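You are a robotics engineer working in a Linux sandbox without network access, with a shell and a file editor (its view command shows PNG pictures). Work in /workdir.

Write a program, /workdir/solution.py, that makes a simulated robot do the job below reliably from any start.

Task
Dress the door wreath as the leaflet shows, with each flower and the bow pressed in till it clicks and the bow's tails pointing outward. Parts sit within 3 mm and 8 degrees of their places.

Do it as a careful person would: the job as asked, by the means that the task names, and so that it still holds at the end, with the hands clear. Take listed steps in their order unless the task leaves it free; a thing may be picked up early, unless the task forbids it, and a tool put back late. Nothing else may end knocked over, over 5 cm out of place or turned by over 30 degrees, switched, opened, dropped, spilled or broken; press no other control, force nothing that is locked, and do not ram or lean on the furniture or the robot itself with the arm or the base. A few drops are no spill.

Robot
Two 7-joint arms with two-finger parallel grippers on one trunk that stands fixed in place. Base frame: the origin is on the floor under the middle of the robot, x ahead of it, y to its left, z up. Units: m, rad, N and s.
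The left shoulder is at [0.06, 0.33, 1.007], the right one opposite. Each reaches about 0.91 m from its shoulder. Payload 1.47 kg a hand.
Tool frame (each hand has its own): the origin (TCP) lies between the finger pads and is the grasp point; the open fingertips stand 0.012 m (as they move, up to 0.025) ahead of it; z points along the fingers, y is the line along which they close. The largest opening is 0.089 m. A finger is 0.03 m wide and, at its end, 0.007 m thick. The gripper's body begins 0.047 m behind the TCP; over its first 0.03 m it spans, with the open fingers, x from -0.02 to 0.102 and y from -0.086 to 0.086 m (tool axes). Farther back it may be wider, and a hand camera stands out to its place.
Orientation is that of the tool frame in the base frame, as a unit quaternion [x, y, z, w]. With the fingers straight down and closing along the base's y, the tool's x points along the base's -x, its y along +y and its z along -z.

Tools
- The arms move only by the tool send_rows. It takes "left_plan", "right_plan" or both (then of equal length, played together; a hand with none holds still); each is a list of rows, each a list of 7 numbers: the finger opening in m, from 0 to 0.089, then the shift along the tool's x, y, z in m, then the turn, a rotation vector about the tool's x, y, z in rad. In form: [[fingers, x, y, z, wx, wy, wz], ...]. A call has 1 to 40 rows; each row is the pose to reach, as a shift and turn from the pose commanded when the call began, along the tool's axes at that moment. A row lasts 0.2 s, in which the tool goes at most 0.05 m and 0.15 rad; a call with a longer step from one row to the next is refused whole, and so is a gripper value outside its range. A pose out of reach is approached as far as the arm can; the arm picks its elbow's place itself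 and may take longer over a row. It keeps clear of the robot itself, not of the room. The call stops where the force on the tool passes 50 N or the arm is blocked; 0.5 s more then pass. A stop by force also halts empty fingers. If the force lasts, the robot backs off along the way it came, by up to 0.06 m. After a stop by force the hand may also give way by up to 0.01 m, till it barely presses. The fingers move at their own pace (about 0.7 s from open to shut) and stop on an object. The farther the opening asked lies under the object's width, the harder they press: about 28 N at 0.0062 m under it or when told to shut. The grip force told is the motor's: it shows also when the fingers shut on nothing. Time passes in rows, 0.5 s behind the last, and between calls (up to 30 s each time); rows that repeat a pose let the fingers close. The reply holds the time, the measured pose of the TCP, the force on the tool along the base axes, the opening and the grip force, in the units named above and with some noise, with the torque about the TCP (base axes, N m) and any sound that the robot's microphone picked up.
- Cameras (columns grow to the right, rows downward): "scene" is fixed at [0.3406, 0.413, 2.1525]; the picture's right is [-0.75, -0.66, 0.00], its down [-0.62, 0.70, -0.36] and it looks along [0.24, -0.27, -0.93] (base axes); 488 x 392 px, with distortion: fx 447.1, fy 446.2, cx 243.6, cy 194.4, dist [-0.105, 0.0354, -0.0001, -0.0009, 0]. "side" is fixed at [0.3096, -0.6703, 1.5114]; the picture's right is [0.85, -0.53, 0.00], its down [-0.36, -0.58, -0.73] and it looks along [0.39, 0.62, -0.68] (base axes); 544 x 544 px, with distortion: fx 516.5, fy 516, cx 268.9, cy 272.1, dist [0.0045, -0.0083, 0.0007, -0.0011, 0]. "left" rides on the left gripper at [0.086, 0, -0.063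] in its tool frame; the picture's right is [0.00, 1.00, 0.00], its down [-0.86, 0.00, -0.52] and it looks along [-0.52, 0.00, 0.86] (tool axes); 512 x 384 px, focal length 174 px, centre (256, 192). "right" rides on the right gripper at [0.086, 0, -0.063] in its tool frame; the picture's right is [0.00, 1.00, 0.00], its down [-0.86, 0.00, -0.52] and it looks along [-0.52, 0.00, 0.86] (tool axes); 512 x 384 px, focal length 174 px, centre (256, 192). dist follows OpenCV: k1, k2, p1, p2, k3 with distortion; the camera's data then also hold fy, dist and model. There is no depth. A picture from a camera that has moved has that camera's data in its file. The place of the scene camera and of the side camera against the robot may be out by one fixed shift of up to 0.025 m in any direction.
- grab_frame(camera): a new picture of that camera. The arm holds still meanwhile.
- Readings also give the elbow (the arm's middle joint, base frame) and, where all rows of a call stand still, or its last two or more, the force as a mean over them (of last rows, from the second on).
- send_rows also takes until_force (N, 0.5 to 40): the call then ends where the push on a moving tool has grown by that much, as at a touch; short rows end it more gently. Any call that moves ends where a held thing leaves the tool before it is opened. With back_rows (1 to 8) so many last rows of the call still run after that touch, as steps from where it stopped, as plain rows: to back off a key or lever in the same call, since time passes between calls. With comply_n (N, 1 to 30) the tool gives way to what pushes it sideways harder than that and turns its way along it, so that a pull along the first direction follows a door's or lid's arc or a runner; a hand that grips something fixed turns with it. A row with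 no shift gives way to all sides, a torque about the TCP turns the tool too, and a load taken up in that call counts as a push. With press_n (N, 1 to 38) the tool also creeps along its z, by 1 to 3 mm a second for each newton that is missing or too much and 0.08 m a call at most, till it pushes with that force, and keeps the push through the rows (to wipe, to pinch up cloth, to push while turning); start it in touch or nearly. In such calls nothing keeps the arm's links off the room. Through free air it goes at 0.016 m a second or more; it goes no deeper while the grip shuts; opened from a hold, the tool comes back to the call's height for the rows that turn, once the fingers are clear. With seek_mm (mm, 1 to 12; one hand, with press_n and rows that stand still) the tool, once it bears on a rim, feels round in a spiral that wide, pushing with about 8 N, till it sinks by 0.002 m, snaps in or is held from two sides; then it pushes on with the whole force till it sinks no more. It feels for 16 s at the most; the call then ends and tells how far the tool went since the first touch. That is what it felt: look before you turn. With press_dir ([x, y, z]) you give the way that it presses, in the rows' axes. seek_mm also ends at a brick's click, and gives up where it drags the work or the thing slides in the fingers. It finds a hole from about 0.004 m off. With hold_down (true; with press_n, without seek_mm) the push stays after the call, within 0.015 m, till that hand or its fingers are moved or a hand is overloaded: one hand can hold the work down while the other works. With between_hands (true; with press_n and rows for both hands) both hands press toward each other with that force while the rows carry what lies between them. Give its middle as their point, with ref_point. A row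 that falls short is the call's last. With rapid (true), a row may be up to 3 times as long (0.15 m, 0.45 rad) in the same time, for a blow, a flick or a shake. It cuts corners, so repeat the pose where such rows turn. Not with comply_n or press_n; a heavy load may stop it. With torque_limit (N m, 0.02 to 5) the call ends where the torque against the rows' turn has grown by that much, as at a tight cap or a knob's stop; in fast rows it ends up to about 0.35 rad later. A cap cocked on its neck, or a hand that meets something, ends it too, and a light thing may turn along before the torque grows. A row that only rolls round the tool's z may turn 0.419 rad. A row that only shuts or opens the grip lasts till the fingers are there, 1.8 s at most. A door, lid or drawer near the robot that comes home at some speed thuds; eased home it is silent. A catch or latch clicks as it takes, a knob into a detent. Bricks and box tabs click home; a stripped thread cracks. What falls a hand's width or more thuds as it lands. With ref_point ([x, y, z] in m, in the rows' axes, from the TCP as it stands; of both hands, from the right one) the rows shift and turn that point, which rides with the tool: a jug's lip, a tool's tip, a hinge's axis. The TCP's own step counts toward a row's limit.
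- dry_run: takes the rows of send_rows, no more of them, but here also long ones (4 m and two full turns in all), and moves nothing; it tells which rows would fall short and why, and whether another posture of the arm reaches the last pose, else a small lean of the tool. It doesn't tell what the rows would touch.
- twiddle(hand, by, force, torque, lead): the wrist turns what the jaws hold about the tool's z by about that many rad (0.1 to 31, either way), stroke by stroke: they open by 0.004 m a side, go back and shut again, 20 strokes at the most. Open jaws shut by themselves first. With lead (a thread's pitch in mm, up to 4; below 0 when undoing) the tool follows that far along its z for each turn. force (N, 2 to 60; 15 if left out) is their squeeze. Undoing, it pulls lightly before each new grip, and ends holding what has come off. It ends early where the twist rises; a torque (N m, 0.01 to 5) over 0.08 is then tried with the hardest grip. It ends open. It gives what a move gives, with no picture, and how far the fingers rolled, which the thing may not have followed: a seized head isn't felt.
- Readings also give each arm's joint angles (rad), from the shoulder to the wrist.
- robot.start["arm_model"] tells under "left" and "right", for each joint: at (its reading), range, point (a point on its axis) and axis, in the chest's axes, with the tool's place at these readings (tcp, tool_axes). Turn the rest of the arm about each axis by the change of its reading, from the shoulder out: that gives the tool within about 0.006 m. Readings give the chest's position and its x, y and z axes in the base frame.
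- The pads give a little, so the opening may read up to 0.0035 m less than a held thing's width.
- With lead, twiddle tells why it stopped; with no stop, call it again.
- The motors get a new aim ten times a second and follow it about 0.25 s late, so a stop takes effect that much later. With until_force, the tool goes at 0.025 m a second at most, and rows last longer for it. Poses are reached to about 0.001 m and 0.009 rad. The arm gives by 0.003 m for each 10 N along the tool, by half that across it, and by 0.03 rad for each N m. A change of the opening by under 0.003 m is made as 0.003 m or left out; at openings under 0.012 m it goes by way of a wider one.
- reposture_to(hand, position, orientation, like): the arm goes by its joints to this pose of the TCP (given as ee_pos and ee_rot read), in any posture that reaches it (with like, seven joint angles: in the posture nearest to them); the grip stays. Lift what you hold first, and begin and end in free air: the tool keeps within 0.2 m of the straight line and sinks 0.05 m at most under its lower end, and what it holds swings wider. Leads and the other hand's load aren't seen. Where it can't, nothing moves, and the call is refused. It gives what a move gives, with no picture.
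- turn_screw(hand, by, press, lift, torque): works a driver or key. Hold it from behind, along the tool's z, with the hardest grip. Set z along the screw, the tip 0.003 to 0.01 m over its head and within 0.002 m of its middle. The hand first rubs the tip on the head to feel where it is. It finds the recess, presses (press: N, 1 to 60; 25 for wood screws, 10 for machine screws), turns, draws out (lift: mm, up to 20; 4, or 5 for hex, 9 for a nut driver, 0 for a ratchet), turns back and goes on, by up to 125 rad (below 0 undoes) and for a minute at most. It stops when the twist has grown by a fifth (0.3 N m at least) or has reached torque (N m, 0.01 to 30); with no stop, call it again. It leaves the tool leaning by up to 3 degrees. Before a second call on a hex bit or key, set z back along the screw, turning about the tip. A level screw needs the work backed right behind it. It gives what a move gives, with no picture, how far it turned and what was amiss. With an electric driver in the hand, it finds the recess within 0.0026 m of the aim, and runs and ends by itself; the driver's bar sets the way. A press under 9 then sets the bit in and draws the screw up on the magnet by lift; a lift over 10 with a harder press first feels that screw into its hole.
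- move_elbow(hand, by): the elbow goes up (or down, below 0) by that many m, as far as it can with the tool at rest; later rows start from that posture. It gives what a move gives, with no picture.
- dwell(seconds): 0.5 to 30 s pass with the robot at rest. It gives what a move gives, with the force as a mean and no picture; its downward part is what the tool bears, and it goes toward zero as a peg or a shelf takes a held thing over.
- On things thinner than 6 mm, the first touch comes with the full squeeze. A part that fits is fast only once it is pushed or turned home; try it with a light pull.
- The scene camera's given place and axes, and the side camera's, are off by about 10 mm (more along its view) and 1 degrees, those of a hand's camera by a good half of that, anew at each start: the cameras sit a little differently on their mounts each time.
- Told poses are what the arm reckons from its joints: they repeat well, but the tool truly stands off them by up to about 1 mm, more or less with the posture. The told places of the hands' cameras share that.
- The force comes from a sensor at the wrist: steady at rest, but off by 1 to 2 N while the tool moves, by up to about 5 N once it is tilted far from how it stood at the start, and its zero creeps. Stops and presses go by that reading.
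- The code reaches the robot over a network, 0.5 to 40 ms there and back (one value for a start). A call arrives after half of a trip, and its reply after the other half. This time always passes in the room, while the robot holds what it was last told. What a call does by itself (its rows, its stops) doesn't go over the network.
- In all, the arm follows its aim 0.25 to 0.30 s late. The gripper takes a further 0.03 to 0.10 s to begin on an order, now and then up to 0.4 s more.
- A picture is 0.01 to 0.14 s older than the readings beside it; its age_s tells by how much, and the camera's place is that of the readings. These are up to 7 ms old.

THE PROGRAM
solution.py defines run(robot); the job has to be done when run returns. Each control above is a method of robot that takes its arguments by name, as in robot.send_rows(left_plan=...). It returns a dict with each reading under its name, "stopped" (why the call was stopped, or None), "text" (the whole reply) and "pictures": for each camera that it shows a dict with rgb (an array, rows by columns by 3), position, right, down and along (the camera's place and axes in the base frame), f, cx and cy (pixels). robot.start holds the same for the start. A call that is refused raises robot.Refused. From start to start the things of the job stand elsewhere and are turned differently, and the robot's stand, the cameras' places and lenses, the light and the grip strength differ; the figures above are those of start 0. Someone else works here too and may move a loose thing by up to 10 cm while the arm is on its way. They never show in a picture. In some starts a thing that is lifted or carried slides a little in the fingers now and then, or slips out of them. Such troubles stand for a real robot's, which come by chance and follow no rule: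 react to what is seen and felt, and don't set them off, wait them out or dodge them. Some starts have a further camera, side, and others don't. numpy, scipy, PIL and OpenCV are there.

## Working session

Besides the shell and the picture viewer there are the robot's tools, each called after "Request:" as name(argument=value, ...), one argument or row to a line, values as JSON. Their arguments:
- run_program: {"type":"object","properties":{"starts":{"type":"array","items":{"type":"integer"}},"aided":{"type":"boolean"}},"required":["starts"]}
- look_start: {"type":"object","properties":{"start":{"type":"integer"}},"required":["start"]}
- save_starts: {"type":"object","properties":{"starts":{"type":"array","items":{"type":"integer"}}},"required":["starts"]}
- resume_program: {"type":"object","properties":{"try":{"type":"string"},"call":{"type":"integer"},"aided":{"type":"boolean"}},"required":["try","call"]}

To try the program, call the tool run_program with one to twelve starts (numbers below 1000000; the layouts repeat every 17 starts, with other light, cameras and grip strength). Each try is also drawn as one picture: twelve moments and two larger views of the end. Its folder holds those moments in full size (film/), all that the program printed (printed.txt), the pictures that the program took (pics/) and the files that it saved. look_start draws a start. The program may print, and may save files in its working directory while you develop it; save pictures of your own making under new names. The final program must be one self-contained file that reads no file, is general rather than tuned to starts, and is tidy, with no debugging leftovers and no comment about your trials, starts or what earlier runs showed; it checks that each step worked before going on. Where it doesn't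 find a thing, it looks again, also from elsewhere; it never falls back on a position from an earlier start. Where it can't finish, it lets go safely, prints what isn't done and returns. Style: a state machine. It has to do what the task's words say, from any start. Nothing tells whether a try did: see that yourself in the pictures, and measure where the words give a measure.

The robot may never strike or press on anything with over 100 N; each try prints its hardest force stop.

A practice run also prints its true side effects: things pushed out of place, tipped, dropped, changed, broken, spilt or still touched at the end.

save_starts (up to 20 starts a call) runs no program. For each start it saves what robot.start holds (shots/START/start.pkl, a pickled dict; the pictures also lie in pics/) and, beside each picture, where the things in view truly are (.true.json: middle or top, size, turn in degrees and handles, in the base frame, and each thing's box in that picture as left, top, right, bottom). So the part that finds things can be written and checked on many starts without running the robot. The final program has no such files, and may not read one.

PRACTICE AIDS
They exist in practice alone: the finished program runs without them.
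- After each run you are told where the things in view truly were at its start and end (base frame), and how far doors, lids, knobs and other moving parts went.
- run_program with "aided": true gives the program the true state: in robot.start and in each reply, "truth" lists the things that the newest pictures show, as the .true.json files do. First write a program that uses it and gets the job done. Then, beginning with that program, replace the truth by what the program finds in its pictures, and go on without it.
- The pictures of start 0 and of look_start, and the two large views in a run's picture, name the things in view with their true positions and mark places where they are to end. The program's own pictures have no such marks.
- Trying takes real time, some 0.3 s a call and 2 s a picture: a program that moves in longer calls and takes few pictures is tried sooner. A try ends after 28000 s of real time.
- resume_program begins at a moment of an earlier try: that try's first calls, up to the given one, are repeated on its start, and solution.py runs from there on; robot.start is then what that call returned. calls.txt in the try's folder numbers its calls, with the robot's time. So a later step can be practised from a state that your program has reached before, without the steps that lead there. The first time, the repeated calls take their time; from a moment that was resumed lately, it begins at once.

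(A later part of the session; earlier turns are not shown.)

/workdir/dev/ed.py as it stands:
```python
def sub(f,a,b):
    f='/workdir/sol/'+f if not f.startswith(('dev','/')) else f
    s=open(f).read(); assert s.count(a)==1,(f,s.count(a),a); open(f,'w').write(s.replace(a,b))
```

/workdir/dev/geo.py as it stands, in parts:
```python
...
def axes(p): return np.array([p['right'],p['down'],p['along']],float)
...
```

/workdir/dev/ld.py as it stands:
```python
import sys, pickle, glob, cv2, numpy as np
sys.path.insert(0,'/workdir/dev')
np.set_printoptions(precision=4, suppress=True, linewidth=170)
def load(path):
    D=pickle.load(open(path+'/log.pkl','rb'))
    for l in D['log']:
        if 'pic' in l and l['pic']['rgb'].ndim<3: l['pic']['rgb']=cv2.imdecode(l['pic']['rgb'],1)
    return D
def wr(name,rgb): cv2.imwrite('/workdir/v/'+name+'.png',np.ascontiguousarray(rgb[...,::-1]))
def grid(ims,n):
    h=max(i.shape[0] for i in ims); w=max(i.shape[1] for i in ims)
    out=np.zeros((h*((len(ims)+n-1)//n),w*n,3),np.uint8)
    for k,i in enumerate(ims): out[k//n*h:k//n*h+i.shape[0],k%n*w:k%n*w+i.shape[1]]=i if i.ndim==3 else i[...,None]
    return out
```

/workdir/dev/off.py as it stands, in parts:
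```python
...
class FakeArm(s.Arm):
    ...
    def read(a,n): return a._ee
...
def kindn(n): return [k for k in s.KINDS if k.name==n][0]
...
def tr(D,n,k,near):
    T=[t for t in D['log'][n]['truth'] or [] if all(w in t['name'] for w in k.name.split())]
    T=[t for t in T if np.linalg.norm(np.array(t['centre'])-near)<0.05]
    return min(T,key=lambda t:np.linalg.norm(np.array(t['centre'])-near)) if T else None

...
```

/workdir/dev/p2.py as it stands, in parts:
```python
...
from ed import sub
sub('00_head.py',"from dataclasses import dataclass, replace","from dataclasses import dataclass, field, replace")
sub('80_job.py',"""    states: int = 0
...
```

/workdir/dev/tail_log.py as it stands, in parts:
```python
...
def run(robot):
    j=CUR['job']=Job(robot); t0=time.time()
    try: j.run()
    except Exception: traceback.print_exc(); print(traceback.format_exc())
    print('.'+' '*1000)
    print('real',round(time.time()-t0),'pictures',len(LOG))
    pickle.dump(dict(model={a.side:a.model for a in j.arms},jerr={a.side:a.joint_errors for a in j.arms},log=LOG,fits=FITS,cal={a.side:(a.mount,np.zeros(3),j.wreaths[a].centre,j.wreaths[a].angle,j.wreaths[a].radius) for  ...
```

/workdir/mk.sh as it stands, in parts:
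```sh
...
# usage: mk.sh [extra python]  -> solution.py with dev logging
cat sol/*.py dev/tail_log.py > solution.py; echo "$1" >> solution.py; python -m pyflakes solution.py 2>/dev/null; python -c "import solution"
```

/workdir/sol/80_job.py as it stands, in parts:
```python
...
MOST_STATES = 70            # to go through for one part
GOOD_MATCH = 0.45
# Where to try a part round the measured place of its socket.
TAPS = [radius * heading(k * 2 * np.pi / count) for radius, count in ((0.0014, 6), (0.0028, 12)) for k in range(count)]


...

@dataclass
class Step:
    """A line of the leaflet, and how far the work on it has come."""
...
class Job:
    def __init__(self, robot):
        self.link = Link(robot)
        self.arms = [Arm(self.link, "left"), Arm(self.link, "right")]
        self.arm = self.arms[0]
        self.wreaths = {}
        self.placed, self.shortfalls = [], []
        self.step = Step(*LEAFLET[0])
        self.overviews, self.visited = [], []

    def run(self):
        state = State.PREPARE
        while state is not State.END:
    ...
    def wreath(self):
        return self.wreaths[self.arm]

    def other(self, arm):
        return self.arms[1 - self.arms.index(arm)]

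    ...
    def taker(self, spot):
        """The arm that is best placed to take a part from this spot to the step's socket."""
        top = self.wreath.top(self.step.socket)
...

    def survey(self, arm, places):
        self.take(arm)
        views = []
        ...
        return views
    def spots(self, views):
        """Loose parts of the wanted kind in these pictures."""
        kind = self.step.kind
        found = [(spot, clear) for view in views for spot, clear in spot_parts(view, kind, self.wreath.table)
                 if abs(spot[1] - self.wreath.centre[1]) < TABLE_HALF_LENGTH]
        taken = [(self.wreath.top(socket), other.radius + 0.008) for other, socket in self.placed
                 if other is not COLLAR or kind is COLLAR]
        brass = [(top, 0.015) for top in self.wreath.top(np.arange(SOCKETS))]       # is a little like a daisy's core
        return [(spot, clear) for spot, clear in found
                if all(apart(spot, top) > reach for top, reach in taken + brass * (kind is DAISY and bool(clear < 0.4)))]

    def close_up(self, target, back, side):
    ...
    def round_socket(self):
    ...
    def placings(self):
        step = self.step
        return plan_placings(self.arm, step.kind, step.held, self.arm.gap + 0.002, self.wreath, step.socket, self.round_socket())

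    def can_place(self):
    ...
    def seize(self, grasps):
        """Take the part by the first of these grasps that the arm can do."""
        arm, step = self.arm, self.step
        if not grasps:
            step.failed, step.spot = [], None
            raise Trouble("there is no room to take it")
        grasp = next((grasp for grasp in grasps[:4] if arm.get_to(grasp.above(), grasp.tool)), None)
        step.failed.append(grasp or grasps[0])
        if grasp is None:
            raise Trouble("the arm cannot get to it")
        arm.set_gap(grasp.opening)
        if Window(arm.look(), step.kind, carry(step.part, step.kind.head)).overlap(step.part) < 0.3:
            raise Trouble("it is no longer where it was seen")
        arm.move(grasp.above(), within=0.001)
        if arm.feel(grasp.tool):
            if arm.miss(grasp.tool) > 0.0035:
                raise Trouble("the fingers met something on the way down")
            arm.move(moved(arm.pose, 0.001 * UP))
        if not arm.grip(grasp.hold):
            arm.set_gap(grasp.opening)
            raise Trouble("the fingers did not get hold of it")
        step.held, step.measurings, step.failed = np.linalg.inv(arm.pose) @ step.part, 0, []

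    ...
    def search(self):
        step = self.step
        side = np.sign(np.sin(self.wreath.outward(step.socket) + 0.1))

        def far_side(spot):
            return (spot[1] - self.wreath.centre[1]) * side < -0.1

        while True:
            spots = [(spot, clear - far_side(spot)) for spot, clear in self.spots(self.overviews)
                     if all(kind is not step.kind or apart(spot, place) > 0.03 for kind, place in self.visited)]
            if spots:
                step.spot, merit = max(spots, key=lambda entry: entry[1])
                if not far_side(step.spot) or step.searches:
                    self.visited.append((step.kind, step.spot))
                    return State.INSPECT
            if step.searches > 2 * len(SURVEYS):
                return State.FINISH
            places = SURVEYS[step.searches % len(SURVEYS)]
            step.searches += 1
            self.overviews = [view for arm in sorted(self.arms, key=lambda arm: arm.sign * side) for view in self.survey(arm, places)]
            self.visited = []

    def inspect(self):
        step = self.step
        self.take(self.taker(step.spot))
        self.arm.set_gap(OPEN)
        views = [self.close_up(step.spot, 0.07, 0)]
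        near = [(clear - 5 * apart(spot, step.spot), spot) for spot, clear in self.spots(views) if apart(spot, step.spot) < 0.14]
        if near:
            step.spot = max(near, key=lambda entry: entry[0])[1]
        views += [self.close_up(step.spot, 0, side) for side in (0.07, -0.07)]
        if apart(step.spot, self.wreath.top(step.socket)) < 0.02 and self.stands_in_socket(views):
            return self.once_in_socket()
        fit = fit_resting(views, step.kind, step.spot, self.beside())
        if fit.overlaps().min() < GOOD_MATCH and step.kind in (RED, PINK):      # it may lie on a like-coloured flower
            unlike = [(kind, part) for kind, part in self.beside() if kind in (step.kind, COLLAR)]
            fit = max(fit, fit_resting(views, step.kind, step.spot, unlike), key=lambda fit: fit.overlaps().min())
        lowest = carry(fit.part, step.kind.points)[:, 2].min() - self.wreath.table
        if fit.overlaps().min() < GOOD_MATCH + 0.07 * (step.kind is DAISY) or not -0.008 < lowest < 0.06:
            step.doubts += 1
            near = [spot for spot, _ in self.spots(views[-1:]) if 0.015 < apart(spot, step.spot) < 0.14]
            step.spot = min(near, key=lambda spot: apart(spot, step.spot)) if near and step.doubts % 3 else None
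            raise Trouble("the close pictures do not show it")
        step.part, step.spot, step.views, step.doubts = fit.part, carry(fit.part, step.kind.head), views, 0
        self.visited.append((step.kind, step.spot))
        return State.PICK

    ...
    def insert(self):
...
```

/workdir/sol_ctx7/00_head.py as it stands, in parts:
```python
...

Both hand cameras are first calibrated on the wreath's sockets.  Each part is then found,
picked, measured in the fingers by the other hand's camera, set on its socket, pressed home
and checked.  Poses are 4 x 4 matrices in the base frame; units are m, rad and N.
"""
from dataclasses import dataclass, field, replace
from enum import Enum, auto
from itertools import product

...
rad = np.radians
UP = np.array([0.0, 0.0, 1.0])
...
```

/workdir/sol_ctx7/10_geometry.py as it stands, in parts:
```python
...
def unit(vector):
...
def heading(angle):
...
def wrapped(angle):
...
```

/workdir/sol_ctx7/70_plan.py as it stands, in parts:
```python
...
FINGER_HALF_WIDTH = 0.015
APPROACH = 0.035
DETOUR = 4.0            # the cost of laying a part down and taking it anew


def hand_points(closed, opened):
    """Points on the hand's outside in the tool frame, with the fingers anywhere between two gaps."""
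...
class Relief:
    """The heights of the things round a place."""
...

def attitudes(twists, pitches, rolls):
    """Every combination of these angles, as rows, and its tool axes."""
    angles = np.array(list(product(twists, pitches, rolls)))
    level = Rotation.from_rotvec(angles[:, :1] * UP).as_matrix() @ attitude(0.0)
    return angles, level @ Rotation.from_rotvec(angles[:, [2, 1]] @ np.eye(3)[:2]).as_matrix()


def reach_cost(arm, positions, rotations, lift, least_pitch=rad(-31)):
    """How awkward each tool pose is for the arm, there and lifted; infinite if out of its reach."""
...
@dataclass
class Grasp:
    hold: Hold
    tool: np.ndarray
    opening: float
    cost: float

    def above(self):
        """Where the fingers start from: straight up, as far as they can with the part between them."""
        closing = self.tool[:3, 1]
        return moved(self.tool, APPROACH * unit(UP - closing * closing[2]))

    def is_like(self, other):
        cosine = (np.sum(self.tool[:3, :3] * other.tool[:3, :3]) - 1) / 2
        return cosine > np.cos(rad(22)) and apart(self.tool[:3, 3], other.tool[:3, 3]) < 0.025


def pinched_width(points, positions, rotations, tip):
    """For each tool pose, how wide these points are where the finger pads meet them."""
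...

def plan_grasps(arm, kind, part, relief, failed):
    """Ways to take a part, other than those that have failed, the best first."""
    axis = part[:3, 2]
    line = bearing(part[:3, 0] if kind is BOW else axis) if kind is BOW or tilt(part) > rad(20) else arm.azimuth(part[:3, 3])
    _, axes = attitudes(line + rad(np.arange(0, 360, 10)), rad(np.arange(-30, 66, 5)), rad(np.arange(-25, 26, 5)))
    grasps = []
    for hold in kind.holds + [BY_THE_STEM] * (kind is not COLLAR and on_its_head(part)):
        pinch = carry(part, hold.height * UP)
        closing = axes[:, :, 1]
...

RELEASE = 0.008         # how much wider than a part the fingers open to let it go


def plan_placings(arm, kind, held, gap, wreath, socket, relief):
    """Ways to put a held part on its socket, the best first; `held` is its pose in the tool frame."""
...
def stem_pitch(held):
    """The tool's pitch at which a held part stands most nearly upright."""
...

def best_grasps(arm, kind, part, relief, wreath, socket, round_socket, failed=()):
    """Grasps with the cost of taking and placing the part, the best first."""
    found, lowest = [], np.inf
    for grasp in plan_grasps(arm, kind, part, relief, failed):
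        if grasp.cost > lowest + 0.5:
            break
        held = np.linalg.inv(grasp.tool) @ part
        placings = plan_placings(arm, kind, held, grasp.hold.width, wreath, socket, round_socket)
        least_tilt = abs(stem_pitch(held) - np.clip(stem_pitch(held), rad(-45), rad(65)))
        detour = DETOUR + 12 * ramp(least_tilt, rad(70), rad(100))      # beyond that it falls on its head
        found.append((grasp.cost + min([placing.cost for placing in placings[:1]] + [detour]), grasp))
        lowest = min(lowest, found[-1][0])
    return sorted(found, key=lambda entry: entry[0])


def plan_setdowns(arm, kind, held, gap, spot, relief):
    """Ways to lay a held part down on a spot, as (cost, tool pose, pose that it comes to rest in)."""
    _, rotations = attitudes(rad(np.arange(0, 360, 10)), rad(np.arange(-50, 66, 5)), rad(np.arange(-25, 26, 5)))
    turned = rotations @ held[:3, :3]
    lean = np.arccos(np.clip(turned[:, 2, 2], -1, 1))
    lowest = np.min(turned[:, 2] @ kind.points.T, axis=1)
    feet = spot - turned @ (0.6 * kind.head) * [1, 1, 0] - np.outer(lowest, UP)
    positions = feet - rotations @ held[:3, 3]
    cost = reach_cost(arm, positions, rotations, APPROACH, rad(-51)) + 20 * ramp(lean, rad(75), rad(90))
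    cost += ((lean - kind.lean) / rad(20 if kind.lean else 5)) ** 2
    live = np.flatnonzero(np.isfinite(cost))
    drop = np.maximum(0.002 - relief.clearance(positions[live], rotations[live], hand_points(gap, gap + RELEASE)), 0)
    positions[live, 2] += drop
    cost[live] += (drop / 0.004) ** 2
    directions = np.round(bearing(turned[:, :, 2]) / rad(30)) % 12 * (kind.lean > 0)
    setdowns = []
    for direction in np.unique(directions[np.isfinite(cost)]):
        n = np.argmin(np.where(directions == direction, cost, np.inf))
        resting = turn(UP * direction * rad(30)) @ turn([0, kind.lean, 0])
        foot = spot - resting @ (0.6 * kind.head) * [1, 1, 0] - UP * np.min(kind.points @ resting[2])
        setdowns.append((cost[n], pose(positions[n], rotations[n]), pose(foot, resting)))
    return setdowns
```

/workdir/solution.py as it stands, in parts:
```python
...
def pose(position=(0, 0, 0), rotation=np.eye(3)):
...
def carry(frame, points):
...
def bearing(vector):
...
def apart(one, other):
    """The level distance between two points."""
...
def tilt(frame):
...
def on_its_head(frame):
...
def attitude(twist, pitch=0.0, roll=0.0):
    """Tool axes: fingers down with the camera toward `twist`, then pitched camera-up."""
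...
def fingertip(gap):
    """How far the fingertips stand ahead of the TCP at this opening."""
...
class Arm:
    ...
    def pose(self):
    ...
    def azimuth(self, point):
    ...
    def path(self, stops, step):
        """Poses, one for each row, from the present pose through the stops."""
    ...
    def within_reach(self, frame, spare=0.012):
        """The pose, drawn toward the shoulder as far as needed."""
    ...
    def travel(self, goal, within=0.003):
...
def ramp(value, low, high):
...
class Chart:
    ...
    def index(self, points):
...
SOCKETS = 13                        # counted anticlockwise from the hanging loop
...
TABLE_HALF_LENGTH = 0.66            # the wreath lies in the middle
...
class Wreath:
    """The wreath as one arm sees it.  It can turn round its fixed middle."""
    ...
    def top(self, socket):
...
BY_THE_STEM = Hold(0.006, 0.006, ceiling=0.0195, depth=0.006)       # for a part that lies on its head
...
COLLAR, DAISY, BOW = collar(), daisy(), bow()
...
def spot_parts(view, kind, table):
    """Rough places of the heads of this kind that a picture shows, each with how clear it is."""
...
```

View /workdir/v/a.png

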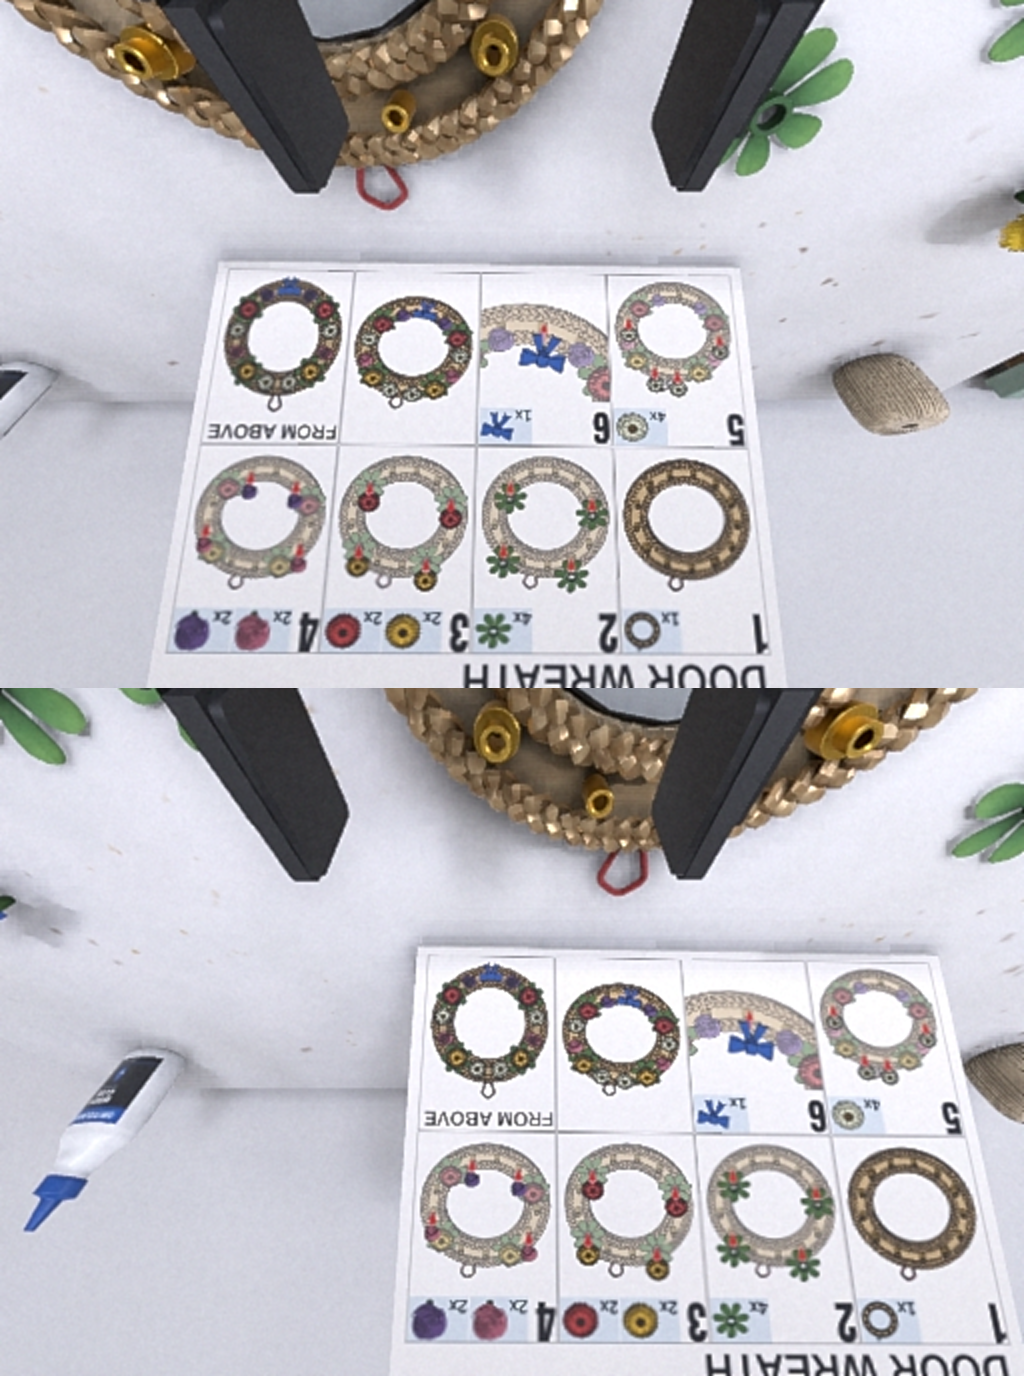

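```bash
cd /workdir; awk 'length>120{print FILENAME":"FNR": "length": "$0}' sol/*.py; python -m pyflakes solution.py; python -m pycodestyle --version 2>&1 | head -1; python -m ruff --version 2>&1 | head -1
```

```text
sol/70_plan.py:61: 127:             return cv2.morphologyEx((mask & (self.from_middle > 0.15)).astype(np.uint8), cv2.MORPH_OPEN, np.ones((size, size)))
sol/70_plan.py:128: 125:     line = bearing(part[:3, 0] if kind is BOW else axis) if kind is BOW or tilt(part) > rad(20) else arm.azimuth(part[:3, 3])
sol/70_plan.py:139: 127:         for depth, side in product((0.004, 0.0055, 0.007, 0.009, 0.0005, -0.003, -0.006), (0, -0.006, 0.006, -0.0105, 0.0105)):
sol/70_plan.py:141: 127:             cost = (reach_cost(arm, positions, rotations, APPROACH) + 1.5 * (skew / hold.skew) ** 2 + 3 * (skew / rad(30)) ** 2
sol/70_plan.py:146: 127:                 widths[live] = pinched_width(carry(part, kind.points), positions[live], rotations[live], fingertip(hold.width))
sol/70_plan.py:158: 124:                         best[n], chosen[n] = value, Grasp(hold, pose(positions[n], rotations[n]), hold.width + spare, value)
sol/80_job.py:113: 126:             arm.travel(arm.within_reach(pose([x, y * arm.sign, z], attitude(rad(twist) * arm.sign, rad(pitch)))), within=0.02)
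sol/80_job.py:126: 121:                 if all(apart(spot, top) > reach for top, reach in taken + brass * (kind is DAISY and bool(clear < 0.4)))]
sol/80_job.py:140: 129:         return plan_placings(self.arm, step.kind, step.held, self.arm.gap + 0.002, self.wreath, step.socket, self.round_socket())
sol/80_job.py:268: 124:             again = best_grasps(self.taker(spot), step.kind, resting, relief, self.wreath, step.socket, self.round_socket())
sol/80_job.py:271: 124:         for _, tool, resting in sorted(plan_setdowns(arm, step.kind, step.held, arm.gap, spot, relief), key=whole_cost)[:4]:
sol/80_job.py:332: 134:             self.overviews = [view for arm in sorted(self.arms, key=lambda arm: arm.sign * side) for view in self.survey(arm, places)]
sol/80_job.py:340: 129:         near = [(clear - 5 * apart(spot, step.spot), spot) for spot, clear in self.spots(views) if apart(spot, step.spot) < 0.14]
sol/80_job.py:365: 132:             ranked = best_grasps(self.arm, step.kind, step.part, relief, self.wreath, step.socket, self.round_socket(), step.failed)
sol/80_job.py:455: 142:         ranked = sorted(((cost(grasp), grasp) for grasp in plan_grasps(arm, BOW, step.part, relief, step.failed)), key=lambda entry: entry[0])
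python3.13: No module named pycodestyle
python3.13: No module named ruff
python3.13: No module named pyflakes
```

```bash
cd /workdir && cp -r sol /tmp/sol_before_tidy && python - <<'EOF'
import sys; sys.path.insert(0,'dev')
from ed import sub
P='70_plan.py'; J='80_job.py'
sub('00_head.py','''Both hand cameras are first calibrated on the wreath's sockets.  Each part is then found,
picked, measured in the fingers by the other hand's camera, set on its socket, pressed home
and checked.  Poses are 4 x 4 matrices in the base frame; units are m, rad and N.
''','''Both hand cameras are first calibrated on the wreath's sockets.  Each part is then found,
picked, measured in the fingers by the other hand's camera, set on its socket, checked and
pressed till it clicks.  `Job`, at the end of the file, is the state machine that does this;
a state that does not work out raises `Trouble`, and the machine goes on from RECOVER.

Poses are 4 x 4 matrices in the base frame; units are m, rad and N.
''')
sub(P,'''            return cv2.morphologyEx((mask & (self.from_middle > 0.15)).astype(np.uint8), cv2.MORPH_OPEN, np.ones((size, size)))
''','''            off_wreath = (mask & (self.from_middle > 0.15)).astype(np.uint8)
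            return cv2.morphologyEx(off_wreath, cv2.MORPH_OPEN, np.ones((size, size)))
''')
s=open('sol/'+P).read()
a=s.index('def plan_grasps'); b=s.index('@dataclass\nclass Placing')
s=s[:a]+'''def grasps_by(hold, arm, kind, part, relief, rotations):
    """The best grasp with this hold for each of the tool's rotations that allows one."""
    axis, tip, closing = part[:3, 2], fingertip(hold.width), rotations[:, :, 1]
    if hold.across is None:
        skew = np.arcsin(np.minimum(np.abs(closing @ axis), 1))
    else:
        skew = np.arccos(np.minimum(np.abs(closing @ part[:3, :3] @ hold.across), 1))
    rotations, skew = rotations[skew < hold.skew], skew[skew < hold.skew]
    best, chosen = np.full(len(rotations), np.inf), {}
    for depth, side in product(PINCH_DEPTHS, PINCH_SIDES):
        positions = carry(part, hold.height * UP) - rotations @ [side, 0, tip - depth]
        cost = (reach_cost(arm, positions, rotations, APPROACH)
                + 1.5 * (skew / hold.skew) ** 2 + 3 * (skew / rad(30)) ** 2
                + 0.6 * (side / 0.0105) ** 2 + 1.5 * ((depth - hold.depth) / 0.005) ** 2)
        if depth < 0.004:           # a last resort, for a round head that lies in a narrow place
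            live = np.flatnonzero((cost < best) & (best > DETOUR))
            widths = np.zeros(len(cost))
            widths[live] = pinched_width(carry(part, kind.points), positions[live], rotations[live], tip)
            cost = np.where((widths > 0.83 * hold.width) & kind.round, cost + DETOUR, np.inf)
        for spare in (0.014, 0.008):
            live = np.flatnonzero(cost < best)
            points = hand_points(hold.width, hold.width + spare)
            clearance = relief.clearance(positions[live], rotations[live], points)
            fingers = points[points[:, 2] > -0.02]
            heights = fingers @ (axis @ rotations[live]).T + (positions[live] - part[:3, 3]) @ axis
            clearance[(heights.min(0) < hold.floor) | (heights.max(0) > hold.ceiling)] = -1
            total = cost[live] + ramp(clearance, 0.004, 0.0) + (0.014 - spare) / 0.008
            for n, value in zip(live[clearance > 0.0005], total[clearance > 0.0005]):
                if value < best[n]:
                    best[n], chosen[n] = value, Grasp(hold, pose(positions[n], rotations[n]), hold.width + spare, value)
    return [chosen[n] for n in sorted(chosen)]


def plan_grasps(arm, kind, part, relief, failed):
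    """Ways to take a part, other than those that have failed, the best first."""
    if kind is BOW:
        line = bearing(part[:3, 0])
    else:
        line = bearing(part[:3, 2]) if tilt(part) > rad(20) else arm.azimuth(part[:3, 3])
    rotations = attitudes(line, least_pitch=-30)
    holds = kind.holds + [BY_THE_STEM] if kind is not COLLAR and on_its_head(part) else kind.holds
    grasps = [grasp for hold in holds for grasp in grasps_by(hold, arm, kind, part, relief, rotations)
              if not any(map(grasp.is_like, failed))]
    return sorted(grasps, key=lambda grasp: grasp.cost)


'''+s[b:]
open('sol/'+P,'w').write(s)
sub(P,'''def attitudes(twists, pitches, rolls):
    """Every combination of these angles, as rows, and its tool axes."""
    angles = np.array(list(product(twists, pitches, rolls)))
    level = Rotation.from_rotvec(angles[:, :1] * UP).as_matrix() @ attitude(0.0)
    return angles, level @ Rotation.from_rotvec(angles[:, [2, 1]] @ np.eye(3)[:2]).as_matrix()
''','''def attitudes(first_twist, least_pitch):
    """Tool axes for a grid of twists, pitches (from `least_pitch`, in degrees) and rolls."""
    angles = rad(list(product(range(0, 360, 10), range(least_pitch, 66, 5), range(-25, 26, 5))))
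    level = Rotation.from_rotvec((first_twist + angles[:, :1]) * UP).as_matrix() @ attitude(0.0)
    return level @ Rotation.from_rotvec(angles[:, [2, 1]] @ np.eye(3)[:2]).as_matrix()
''')
sub(P,'''    _, rotations = attitudes(rad(np.arange(0, 360, 10)), rad(np.arange(-50, 66, 5)), rad(np.arange(-25, 26, 5)))
''','''    rotations = attitudes(0.0, least_pitch=-50)
''')
sub(P,'''RELEASE = 0.008         # how much wider than a part the fingers open to let it go


''','')
sub(P,'''APPROACH = 0.035
DETOUR = 4.0            # the cost of laying a part down and taking it anew
''','''APPROACH = 0.035        # the straight way down to a part, and up again
RELEASE = 0.008         # how much wider than a part the fingers open to let it go
DETOUR = 4.0            # the cost of laying a part down and taking it anew
PINCH_DEPTHS = (0.004, 0.0055, 0.007, 0.009, 0.0005, -0.003, -0.006)    # of the fingertips past the pinch
PINCH_SIDES = (0, -0.006, 0.006, -0.0105, 0.0105)                       # of the pinch off the fingers' middle
''')
sub(P,'''class Grasp:
    hold''','''class Grasp:
    """A tool pose to take a part from, and the opening to come down with."""
    hold''')
sub(P,'''def best_grasps(arm, kind, part, relief, wreath, socket, round_socket, failed=()):
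    """Grasps with the cost of taking and placing the part, the best first."""
    found, lowest = [], np.inf
    for grasp in plan_grasps(arm, kind, part, relief, failed):
        if grasp.cost > lowest + 0.5:
            break
        held = np.linalg.inv(grasp.tool) @ part
        placings = plan_placings(arm, kind, held, grasp.hold.width, wreath, socket, round_socket)
        least_tilt = abs(stem_pitch(held) - np.clip(stem_pitch(held), rad(-45), rad(65)))
        detour = DETOUR + 12 * ramp(least_tilt, rad(70), rad(100))      # beyond that it falls on its head
        found.append((grasp.cost + min([placing.cost for placing in placings[:1]] + [detour]), grasp))
        lowest = min(lowest, found[-1][0])
    return sorted(found, key=lambda entry: entry[0])
''','''def best_grasps(arm, kind, part, relief, failed, wreath, socket, round_socket):
    """Grasps, each with the cost of both taking and placing the part, the best first."""
    found, lowest = [], np.inf
    for grasp in plan_grasps(arm, kind, part, relief, failed):
        if grasp.cost > lowest + 0.5:
            break
        held = np.linalg.inv(grasp.tool) @ part
        placings = plan_placings(arm, kind, held, grasp.hold.width, wreath, socket, round_socket)
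        least_tilt = abs(stem_pitch(held) - np.clip(stem_pitch(held), rad(-45), rad(65)))
        detour = DETOUR + 12 * ramp(least_tilt, rad(70), rad(100))      # beyond that it falls on its head
        onward = min(placings[0].cost, detour) if placings else detour
        found.append(replace(grasp, cost=grasp.cost + onward))
        lowest = min(lowest, found[-1].cost)
    return sorted(found, key=lambda grasp: grasp.cost)
''')
# job
sub(J,'''            arm.travel(arm.within_reach(pose([x, y * arm.sign, z], attitude(rad(twist) * arm.sign, rad(pitch)))), within=0.02)
''','''            place = pose([x, y * arm.sign, z], attitude(rad(twist) * arm.sign, rad(pitch)))
            arm.travel(arm.within_reach(place), within=0.02)
''')
sub(J,'''        kind = self.step.kind
        found = [(spot, clear) for view in views for spot, clear in spot_parts(view, kind, self.wreath.table)
                 if abs(spot[1] - self.wreath.centre[1]) < TABLE_HALF_LENGTH]
        taken = [(self.wreath.top(socket), other.radius + 0.008) for other, socket in self.placed
                 if other is not COLLAR or kind is COLLAR]
        brass = [(top, 0.015) for top in self.wreath.top(np.arange(SOCKETS))]       # is a little like a daisy's core
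        return [(spot, clear) for spot, clear in found
                if all(apart(spot, top) > reach for top, reach in taken + brass * (kind is DAISY and bool(clear < 0.4)))]
''','''        kind, wreath = self.step.kind, self.wreath
        taken = [(wreath.top(socket), other.radius + 0.008) for other, socket in self.placed
                 if other is not COLLAR or kind is COLLAR]
        brass = [(wreath.top(socket), 0.015) for socket in range(SOCKETS)]      # is a little like a daisy's core

        def loose(spot, clear):
            barred = taken + brass if kind is DAISY and clear < 0.4 else taken
            on_table = abs(spot[1] - wreath.centre[1]) < TABLE_HALF_LENGTH
            return on_table and all(apart(spot, top) > reach for top, reach in barred)

        return [found for view in views for found in spot_parts(view, kind, wreath.table) if loose(*found)]
''')
sub(J,'''"""Loose parts of the wanted kind in these pictures."""''','''"""Loose parts of the wanted kind in these pictures, each with how clear it is."""''')
sub(J,'''        step = self.step
        return plan_placings(self.arm, step.kind, step.held, self.arm.gap + 0.002, self.wreath, step.socket, self.round_socket())
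''','''        arm, step = self.arm, self.step
        return plan_placings(arm, step.kind, step.held, arm.gap + 0.002, self.wreath, step.socket, self.round_socket())

    def grasps(self, arm, part, relief, failed=()):
        step = self.step
        return best_grasps(arm, step.kind, part, relief, failed, self.wreath, step.socket, self.round_socket())
''')
sub(J,'''            again = best_grasps(self.taker(spot), step.kind, resting, relief, self.wreath, step.socket, self.round_socket())
            return cost + (again[0][0] if again else 3 * DETOUR)

        for _, tool, resting in sorted(plan_setdowns(arm, step.kind, step.held, arm.gap, spot, relief), key=whole_cost)[:4]:
''','''            again = self.grasps(self.taker(spot), resting, relief)
            return cost + (again[0].cost if again else 3 * DETOUR)

        setdowns = plan_setdowns(arm, step.kind, step.held, arm.gap, spot, relief)
        for _, tool, resting in sorted(setdowns, key=whole_cost)[:4]:
''')
sub(J,'''            self.overviews = [view for arm in sorted(self.arms, key=lambda arm: arm.sign * side) for view in self.survey(arm, places)]
            self.visited = []
''','''            self.overviews, self.visited = [], []
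            for arm in sorted(self.arms, key=lambda arm: arm.sign * side):
                self.overviews += self.survey(arm, places)
''')
sub(J,"step.spot, merit = max(spots, key=lambda entry: entry[1])","step.spot, _ = max(spots, key=lambda entry: entry[1])")
sub(J,'''        near = [(clear - 5 * apart(spot, step.spot), spot) for spot, clear in self.spots(views) if apart(spot, step.spot) < 0.14]
        if near:
            step.spot = max(near, key=lambda entry: entry[0])[1]
''','''        near = [(spot, clear) for spot, clear in self.spots(views) if apart(spot, step.spot) < NEARBY]
        if near:
            step.spot, _ = max(near, key=lambda entry: entry[1] - 5 * apart(entry[0], step.spot))
''')
sub(J,"0.015 < apart(spot, step.spot) < 0.14]","0.015 < apart(spot, step.spot) < NEARBY]")
sub(J,'''GOOD_MATCH = 0.45
''','''GOOD_MATCH = 0.45           # the least overlap of a drawn part with its picture
NEARBY = 0.14               # how far round its last place a part is looked for
''')
sub(J,'''            ranked = best_grasps(self.arm, step.kind, step.part, relief, self.wreath, step.socket, self.round_socket(), step.failed)
            if ranked:
                break
        self.seize([grasp for _, grasp in ranked])
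''','''            grasps = self.grasps(self.arm, step.part, relief, step.failed)
            if grasps:
                break
        self.seize(grasps)
''')
sub(J,'''        ranked = sorted(((cost(grasp), grasp) for grasp in plan_grasps(arm, BOW, step.part, relief, step.failed)), key=lambda entry: entry[0])
        self.seize([grasp for cost, grasp in ranked if np.isfinite(cost)])
''','''        grasps = [replace(grasp, cost=cost(grasp)) for grasp in plan_grasps(arm, BOW, step.part, relief, step.failed)]
        self.seize(sorted((grasp for grasp in grasps if np.isfinite(grasp.cost)), key=lambda grasp: grasp.cost))
''')
EOF
cat sol/*.py > solution.py; awk 'length>120{print FILENAME":"FNR": "length}' sol/*.py; python -c "import solution"; grep -n '^# ----' -B3 solution.py | grep -v '^--' | cut -c1-60 | head -60
cat > /tmp/eq.py <<'EOF'
import sys,glob,types,numpy as np
sys.path.insert(0,'/workdir/dev')
from off import *
o=types.ModuleType('o'); sys.modules['o']=o
exec(compile(''.join(open(f).read() for f in sorted(glob.glob('/tmp/sol_before_tidy/*.py'))),'old','exec'),o.__dict__)
D=pickle.load(open('/workdir/runs/027_start42/log.pkl','rb')); a=FakeArm('right'); worst=0;n=0
for f in [f for f in D['fits'] if f['what']=='rest' and f['state']=='inspect' and f['part'][1,3]<0.1][::2]:
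    R=[]
    for m in (o,s):
        k=[k for k in m.KINDS if k.name==f['kind']][0]; w=m.Wreath(np.array([.68,-.05,.767]),0.); rel=m.Relief(f['part'][:3,3],w,[]); rs=m.Relief(w.top(9),w,[])
        if m is o: G=[(c,g.tool) for c,g in m.best_grasps(a,k,f['part'],rel,w,9,rs,[])]
        else: G=[(g.cost,g.tool) for g in m.best_grasps(a,k,f['part'],rel,[],w,9,rs)]
        S=m.plan_setdowns(a,k,np.linalg.inv(G[0][1])@f['part'],0.04,np.array([.66,-.05,.749]),rel) if G else []
        R.append(np.array([c for c,_ in G]+[x[0] for x in S]+(list(G[0][1].ravel()) if G else [])))
    assert R[0].shape==R[1].shape; n+=1
    if len(R[0]): worst=max(worst,np.abs(R[0]-R[1]).max())
print(n,worst)
EOF
python /tmp/eq.py
```

```text
24-    """A step did not work out."""
25-
26-
27:# -------------------------------------------------------
96-    return np.array([bearing(level[:, 0]), pitch, roll])
97-
98-
99:# -------------------------------------------------------
337-        return View(picture, self)
338-
339-
340:# ------------------------------------------------------
449-        return cv2.remap(self.rgb[:self.HAND_ROW], pixel
450-
451-
452:# ------------------------------------------------------
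574-    misses = np.hypot(*fit.fun[:2 * seen.sum()].reshape(
575-    return guesses[0] if np.sum(misses < 0.7) > 0.4 * se
576-
577:# ------------------------------------------------------
676-
677-
678-
679:# ------------------------------------------------------
909-    one, other = first.texture()[inside], second.texture
910-    return one @ other / (np.linalg.norm(one) * np.linal
911-
912:# ------------------------------------------------------
1150-    return setdowns
1151-
1152-
1153:# -----------------------------------------------------
19 0
```

```bash
cd /workdir && python - <<'EOF'
import glob
for f in sorted(glob.glob('sol/*.py')):
    t=open(f).read().strip('\n')+'\n'
    open(f,'w').write(t if '00_' in f else '\n\n'+t)
EOF
cat sol/*.py > solution.py; for s in 58:'fell short' 50:'met something' 52:'met something' 57:'slid in' 49:'pink rose, ins'; do echo "### $s"; grep -B12 -A9 "${s#*:}" runs/028_start${s%%:*}/printed.txt | cut -c1-130; done
```

```text
### 58:fell short
   fit #41 q0.86 at [0.737 0.412 0.745] tilt 0
  [228] pick l
   feel 2.0 False [7 0 0] left [-0.4  0.  -0.5] dF [-0.1 -0.1  0. ] 
   grip True w0.0215 asked 0.0179 gap 0.02 f 17.6
  [244] measure l
   held #45 q[0.83, 0.68, 0.74] foot moved [-0.2  0.6 -0.8] turned [-0. -0.  0.] at [0.56  0.11  0.887] tilt 1
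   reposture right True [ 0.45 -0.4   0.98] [ 0 20  0] [-0.7  0.7  1.   2.1 -1.9 -0.4  0.8]
  [263] insert l
   socket [0.6125 0.1493 0.7707] moved [0.8 0.5 0. ] [0.68   0.05   0.7667] -0.007
   like 0.61
   feel 3.0 True [-15   0   0] left [ 0.1 -0.   5.1] dF [-0.2 -0.3  0.5] 
   like 0.89
collar, insert: the left arm fell short
  [279] recover l
  [281] measure l
   held #51 q[0.86, 0.61, 0.65] foot moved [-0.1 -0.3 -0. ] turned [-1.  0.  0.] at [0.56  0.11  0.887] tilt 1
  [300] insert l
   socket [0.6127 0.1497 0.7707] moved [0.2 0.5 0. ] [0.6798 0.0502 0.7667] -0.011
   like 0.61
   feel 3.0 True [-15   0   1] left [-0.2 -0.9  4.4] dF [-0.1 -0.1  0.2] 
   like 0.88
   feel 3.0 True [-15   0   1] left [ 0.5 -0.4  5.3] dF [-0.3  0.   1.2] 
### 50:met something
   feel 3.0 False [12  5  0] left [ 0.4  0.2 -0.6] dF [-0.5 -0.3  0. ] 
   feel 3.0 False [12  5  0] left [ 0.2 -0.1  0.3] dF [ 0.5 -0.2  0.1] 
  [1246] check r
   fit #191 q0.93 at [ 0.665 -0.068  0.767] tilt 0
  [1252] press r
    [1260] heard: snap
   feel 8 True [23  0  0] left [ 0.6 -0.  19.1] dF [-0.4  0.   0.6] 
[1261] == daisy 0
  [1261] inspect r
   fit #193 q0.92 at [0.58  0.273 0.763] tilt 0
  [1273] pick l
   feel 2.0 True [-6 15  5] left [-0.2 -1.   3.5] dF [-0.2  0.7  0.7] 
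daisy, pick: the fingers met something on the way down
  [1283] recover l
  [1284] inspect l
   fit #197 q0.91 at [0.58  0.273 0.763] tilt 0
  [1293] pick l
   feel 2.0 True [-26  25   0] left [-0.1 -0.1 -0.1] dF [-0.1  0.6  0.4] 
   grip True w0.0433 asked 0.0428 gap 0.0428 f 8.7
  [1309] measure l
   held #201 q[0.94, 0.87, 0.9] foot moved [-0.8  1.8 -0.1] turned [ 0. -1.  0.] at [0.639 0.065 0.872] tilt 23
  [1327] insert l
### 52:met something
   feel 3.0 False [-9 -1  1] left [0.4 0.3 0.6] dF [0.3 0.3 0.2] 
   feel 3.0 False [-9 -1  1] left [-0.4  0.   0.1] dF [0.4 0.5 0.2] 
  [779] check l
   fit #121 q0.95 at [0.612 0.25  0.772] tilt 0
  [785] press l
    [792] heard: snap
   feel 8 True [-8  0  0] left [ 0.1  0.4 19.4] dF [ 0.1 -0.1  0.6] 
[793] == pink rose 2
  [793] inspect l
   fit #123 q0.85 at [0.577 0.327 0.75 ] tilt 59
  [802] pick l
   feel 2.0 True [-43  45  25] left [-0.4 -1.5  4.2] dF [ 0.5 -0.8  0.7] 
pink rose, pick: the fingers met something on the way down
  [815] recover l
  [817] inspect l
   reposture left True [0.45 0.33 0.95] [-1 20  0] [-2.1  0.3  1.9  2.7 -0.4 -0.3 -0.6]
   fit #127 q0.85 at [0.576 0.326 0.751] tilt 59
  [828] pick l
   feel 2.0 True [-23  30  25] left [-0.7 -1.2  2.5] dF [ 0.  -0.3  0.5] 
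   grip True w0.0352 asked 0.0316 gap 0.0343 f 9.4
  [847] measure l
   held #131 q[0.81, 0.59, 0.66] foot moved [ 2.5  0.8 -1.9] turned [-0.  8.  1.] at [0.638 0.171 0.874] tilt 10
### 57:slid in
  [784] inspect l
   fit #127 q0.87 at [0.522 0.509 0.755] tilt 61
  [794] pick l
   feel 2.0 False [-26 -15   0] left [-0.3 -0.4  0. ] dF [ 0.1  0.  -0.1] 
   grip True w0.0352 asked 0.0316 gap 0.0348 f 7.6
  [810] measure l
   held #131 q[0.83, 0.78, 0.8] foot moved [ 0.8 -0.3  1.7] turned [1. 1. 1.] at [0.638 0.065 0.879] tilt 25
  [828] insert l
   socket [0.7225 0.163  0.7709] moved [ 0.4 -0.2  0. ] [0.68   0.0507 0.7709] 0.001
   reposture left False [0.71 0.17 0.95] [-12  45  -1] [ 1.2 -0.  -1.1  2.4 -1.2 -0.1  1.1]
   unwind left [ 1.2 -0.  -1.1  2.4 -1.2 -0.1  1.1] [ 1.5 -0.7 -1.4  2.2 -0.9  0.9  0.5]
   like 0.32
pink rose, insert: it has slid in the fingers on the way
  [841] recover l
  [843] measure l
   reposture left True [0.64 0.06 0.95] [82 20  0] [ 2.2 -0.6 -1.9  2.  -1.5  0.4  1.1]
   held #136 q[0.84, 0.81, 0.78] foot moved [-0.4 -0.   0.1] turned [ 0. -0.  0.] at [0.639 0.064 0.879] tilt 25
  [864] insert l
   socket [0.7223 0.1632 0.7709] moved [-0.2  0.2  0. ] [0.6801 0.0508 0.7709] 0.003
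   like 0.30
   feel 3.0 False [-12  45  -1] left [-0.1 -0.2  0.1] dF [ 0.3 -0.3  0. ] 
   feel 3.0 False [-12  45  -1] left [-0.2 -0.1  0.4] dF [-0.4 -0.1  0.4] 
### 49:pink rose, ins
   feel 8 True [-23   0   0] left [-0.  -0.5 19.2] dF [0.3 0.1 0.6] 
[805] == pink rose 2
  [805] inspect l
   fit #128 q0.85 at [0.49  0.265 0.751] tilt 63
  [814] pick l
   feel 2.0 False [105 -15  -5] left [ 0.6  0.  -0.5] dF [0.  0.  0.1] 
   grip True w0.0352 asked 0.0316 gap 0.0344 f 4.7
  [834] measure l
   held #132 q[0.88, 0.86, 0.84] foot moved [ 0.   0.2 -1.9] turned [ 1. -2.  1.] at [0.638 0.044 0.875] tilt 30
  [850] insert l
   socket [0.7217 0.1137 0.7666] moved [0.  0.4 0. ] [0.6798 0.0012 0.7666] 0.007
   like 0.26
pink rose, insert: it has slid in the fingers on the way
  [856] recover l
  [858] measure l
   held #137 q[0.89, 0.85, 0.83] foot moved [-0.  -0.5  0.2] turned [0. 1. 0.] at [0.638 0.045 0.875] tilt 30
  [877] insert l
   socket [0.7216 0.1139 0.7666] moved [-0.   0.2  0. ] [0.6799 0.0014 0.7666] 0.007
   like 0.36
   feel 3.0 False [-15  49  -5] left [ 0.1 -0.4  0.3] dF [ 0.2  0.2 -0.2] 
   feel 3.0 False [-15  49  -5] left [ 0.  -0.5  0.3] dF [0.  0.  0.2] 
  [897] check l
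```

```bash
cd /workdir && cat > /tmp/bias.py <<'EOF'
import sys; sys.path.insert(0,'/workdir/dev')
import pickle,glob,numpy as np,collections,re
from off import s,kindn,tr
np.set_printoptions(precision=2,suppress=True,linewidth=200)
E=collections.defaultdict(list)
for f in sorted(glob.glob('/workdir/runs/02[567]_*/log.pkl')):
    D=pickle.load(open(f,'rb'))
    for F in D['fits']:
        if F['what']!='held' or F['q']<0.5: continue
        k=kindn(F['kind']); l=D['log'][F['own']]; T=l['tool']; c=s.carry(T@F['part'],[0.013*(k is s.BOW),0,k.height/2]); t=tr(D,F['own'],k,c)
        if t is None: continue
        e=(c-t['centre'])*1000
        if np.linalg.norm(e)>5: continue
        P=T@F['part']; z=P[:3,2]; x=s.unit(T[:3,0]-z*(z@T[:3,0])); 
        E[k.name.split()[-1],l['side']].append([e@x,e@np.cross(z,x),e@z,np.degrees(s.tilt(P))-t['tilt']])
for k,v in sorted(E.items()): print(k,len(v),np.mean(v,0),np.std(v,0))
print(t)
# which tap worked, in the hand's frame
for f in sorted(glob.glob('/workdir/runs/02[5678]_*/printed.txt')):
    taps=0; last=''; 
    for l in open(f):
        x=l.strip()
        if '==' in x: kind=x.split('== ')[1].split()[-2]; sock=int(x.split()[-1]); taps=0
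        elif x.startswith('feel 3'): ang=[int(a) for a in re.search(r'\[(.*?)\]',x)[1].split()]
        elif x.startswith('like') and last.startswith('feel 3'): taps+=1
        elif re.match(r'\[\d+\] check',x) and taps and kind=='collar':
            print(f.split('/')[3],sock,x[-1],'taps',taps,'hand',ang,'dir',round(np.degrees(s.bearing(s.TAPS[(taps-1)%18]))),'rel',round(np.degrees(s.wrapped(s.bearing(s.TAPS[(taps-1)%18])-np.radians(ang[0]))))); taps=0
        last=x
EOF
python /tmp/bias.py
```

```text
('bow', 'left') 2 [ 0.03 -0.09  0.4   0.22] [0.33 0.82 0.38 0.54]
('bow', 'right') 26 [-0.48 -0.38  0.58  0.55] [0.83 0.45 0.51 1.22]
('collar', 'left') 48 [-0.08 -0.21  0.68  0.37] [0.65 0.46 0.54 0.64]
('collar', 'right') 42 [-0.16 -0.07  0.52  0.34] [0.49 0.47 0.37 0.48]
('daisy', 'left') 46 [-0.52 -0.36  0.95  0.3 ] [0.58 0.36 0.47 0.83]
('daisy', 'right') 35 [-0.45 -0.31  1.    0.1 ] [0.6  0.36 0.42 0.91]
('gerbera', 'left') 52 [-0.58 -0.47  0.68 -0.36] [0.59 0.4  0.63 0.76]
('gerbera', 'right') 42 [-0.75 -0.3   0.92 -0.68] [0.51 0.4  0.65 0.64]
('rose', 'left') 25 [-0.36 -0.53 -0.14 -0.87] [0.71 0.5  0.71 1.52]
('rose', 'right') 47 [-0.48 -0.36 -0.28 -0.77] [0.59 0.49 0.57 1.56]
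{'name': 'blue ribbon bow', 'centre': [0.633, 0.07, 0.877], 'size': [0.06, 0.052, 0.038], 'yaw': -110.0, 'tilt': 24, 'foot_top_z': [0.847, 0.907]}
025_start35 4 l taps 4 hand [-10, 1, 1] dir 180 rel -170
025_start41 4 l taps 3 hand [-16, 0, 0] dir 120 rel 136
025_start48 4 l taps 4 hand [-28, 0, 0] dir 180 rel -152
026_start35 11 r taps 1 hand [26, 31, 0] dir 0 rel -26
026_start36 8 r taps 5 hand [15, -2, -1] dir -120 rel -135
027_start40 8 r taps 4 hand [32, 20, 0] dir 180 rel 148
027_start42 11 r taps 4 hand [15, 8, 2] dir 180 rel 165
027_start42 8 r taps 5 hand [18, -6, 0] dir -120 rel -138
027_start44 8 r taps 4 hand [25, 3, 0] dir 180 rel 155
028_start49 4 l taps 4 hand [-24, 0, 0] dir 180 rel -156
028_start52 4 l taps 5 hand [-11, 1, 0] dir -120 rel -109
028_start53 4 l taps 3 hand [-24, 5, 0] dir 120 rel 144
028_start54 11 r taps 5 hand [28, 20, -1] dir -120 rel -148
028_start55 11 r taps 3 hand [18, 10, 0] dir 120 rel 102
028_start57 4 l taps 4 hand [-22, -1, 2] dir 180 rel -158
028_start57 8 r taps 5 hand [31, 20, 0] dir -120 rel -151
028_start58 4 l taps 4 hand [-15, 0, 1] dir 180 rel -165
```

```bash
cd /workdir && cat > /tmp/bias2.py <<'EOF'
import glob,numpy as np,collections,re
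np.set_printoptions(precision=2,suppress=True,linewidth=200)
E=collections.defaultdict(list); R=collections.defaultdict(list)
vec=lambda t:np.array([float(a) for a in t.split()])
TAPS=[k*60 for k in range(6)]+[k*30 for k in range(12)]
for f in sorted(glob.glob('/workdir/runs/02[5678]_*/printed.txt')):
    top=None;taps=0;last=''
    for l in open(f):
        x=l.strip()
        if '==' in x: kind=x.split('== ')[1].split()[-2]; sock=int(x.split()[-1]); taps=0; top=None
        elif x.startswith('socket'): top=vec(re.search(r'\[(.*?)\]',x)[1])
        elif x.startswith('feel 3'): ang=vec(re.search(r'\[(.*?)\]',x)[1])
        elif x.startswith('like') and last.startswith('feel 3'): taps+=1
        elif x.startswith('fit') and 'check' in last and top is not None and kind!='bow':
            if taps: R[kind].append(int((TAPS[(taps-1)%18]-ang[0]+180)%360-180))
            if 'err' in x and not taps:
                t=np.round(vec(re.search(r'at \[(.*?)\]',x)[1])-vec(re.search(r'err \[(.*?)\]',x)[1])/1000,3); e=(top-t)[:2]*1000; a=np.radians(ang[0])
                E[kind,'flat' if ang[1]<10 else 'pitched'].append([e@[np.cos(a),np.sin(a)],e@[-np.sin(a),np.cos(a)]])
            top=None
        last=x
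for k,v in sorted(E.items()): print(k,len(v),np.mean(v,0),np.std(v,0))
for k,v in R.items(): print(k,sorted(v))
EOF
python /tmp/bias2.py
```

```text
('collar', 'flat') 28 [-0.13 -0.26] [0.64 0.55]
('collar', 'pitched') 41 [-0.05 -0.11] [0.57 0.71]
('daisy', 'flat') 15 [-0.01 -0.23] [0.37 0.8 ]
('daisy', 'pitched') 43 [-0.35 -0.2 ] [0.49 0.5 ]
('gerbera', 'flat') 31 [-0.5  -0.14] [0.59 0.58]
('gerbera', 'pitched') 42 [-0.31 -0.13] [0.57 0.67]
('rose', 'flat') 23 [ 0.26 -0.02] [0.54 0.66]
('rose', 'pitched') 29 [-0.3   0.03] [0.59 0.63]
collar [-170, -165, -158, -156, -152, -151, -148, -138, -135, -109, -26, 102, 136, 144, 148, 155, 165]
gerbera [-154, -134, -25, 17, 27, 41, 68, 92, 130, 143, 146]
daisy [-178, -163, -34, -24, 0, 15, 41, 102, 107, 112, 114, 163, 168, 171]
rose [-112, -99, -20, 17]
```

```bash
cd /workdir && python - <<'EOF'
import sys; sys.path.insert(0,'dev')
from ed import sub
sub('80_job.py','''TAPS = [radius * heading(k * 2 * np.pi / count) for radius, count in ((0.0014, 6), (0.0028, 12)) for k in range(count)]
''','''TAPS = np.r_[0.0014 * heading(rad([180, 120, 240, 0, 60, 300])), 0.0028 * heading(rad(range(0, 360, 30)))]
''')
sub('dev/tail_log.py',"print('.'+' '*1000)","print('.'+' '*2200)")
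EOF
./mk.sh "VERBOSE=False"; python -c "import solution; print(solution.TAPS.shape)"
```

```text
(18, 3)
```

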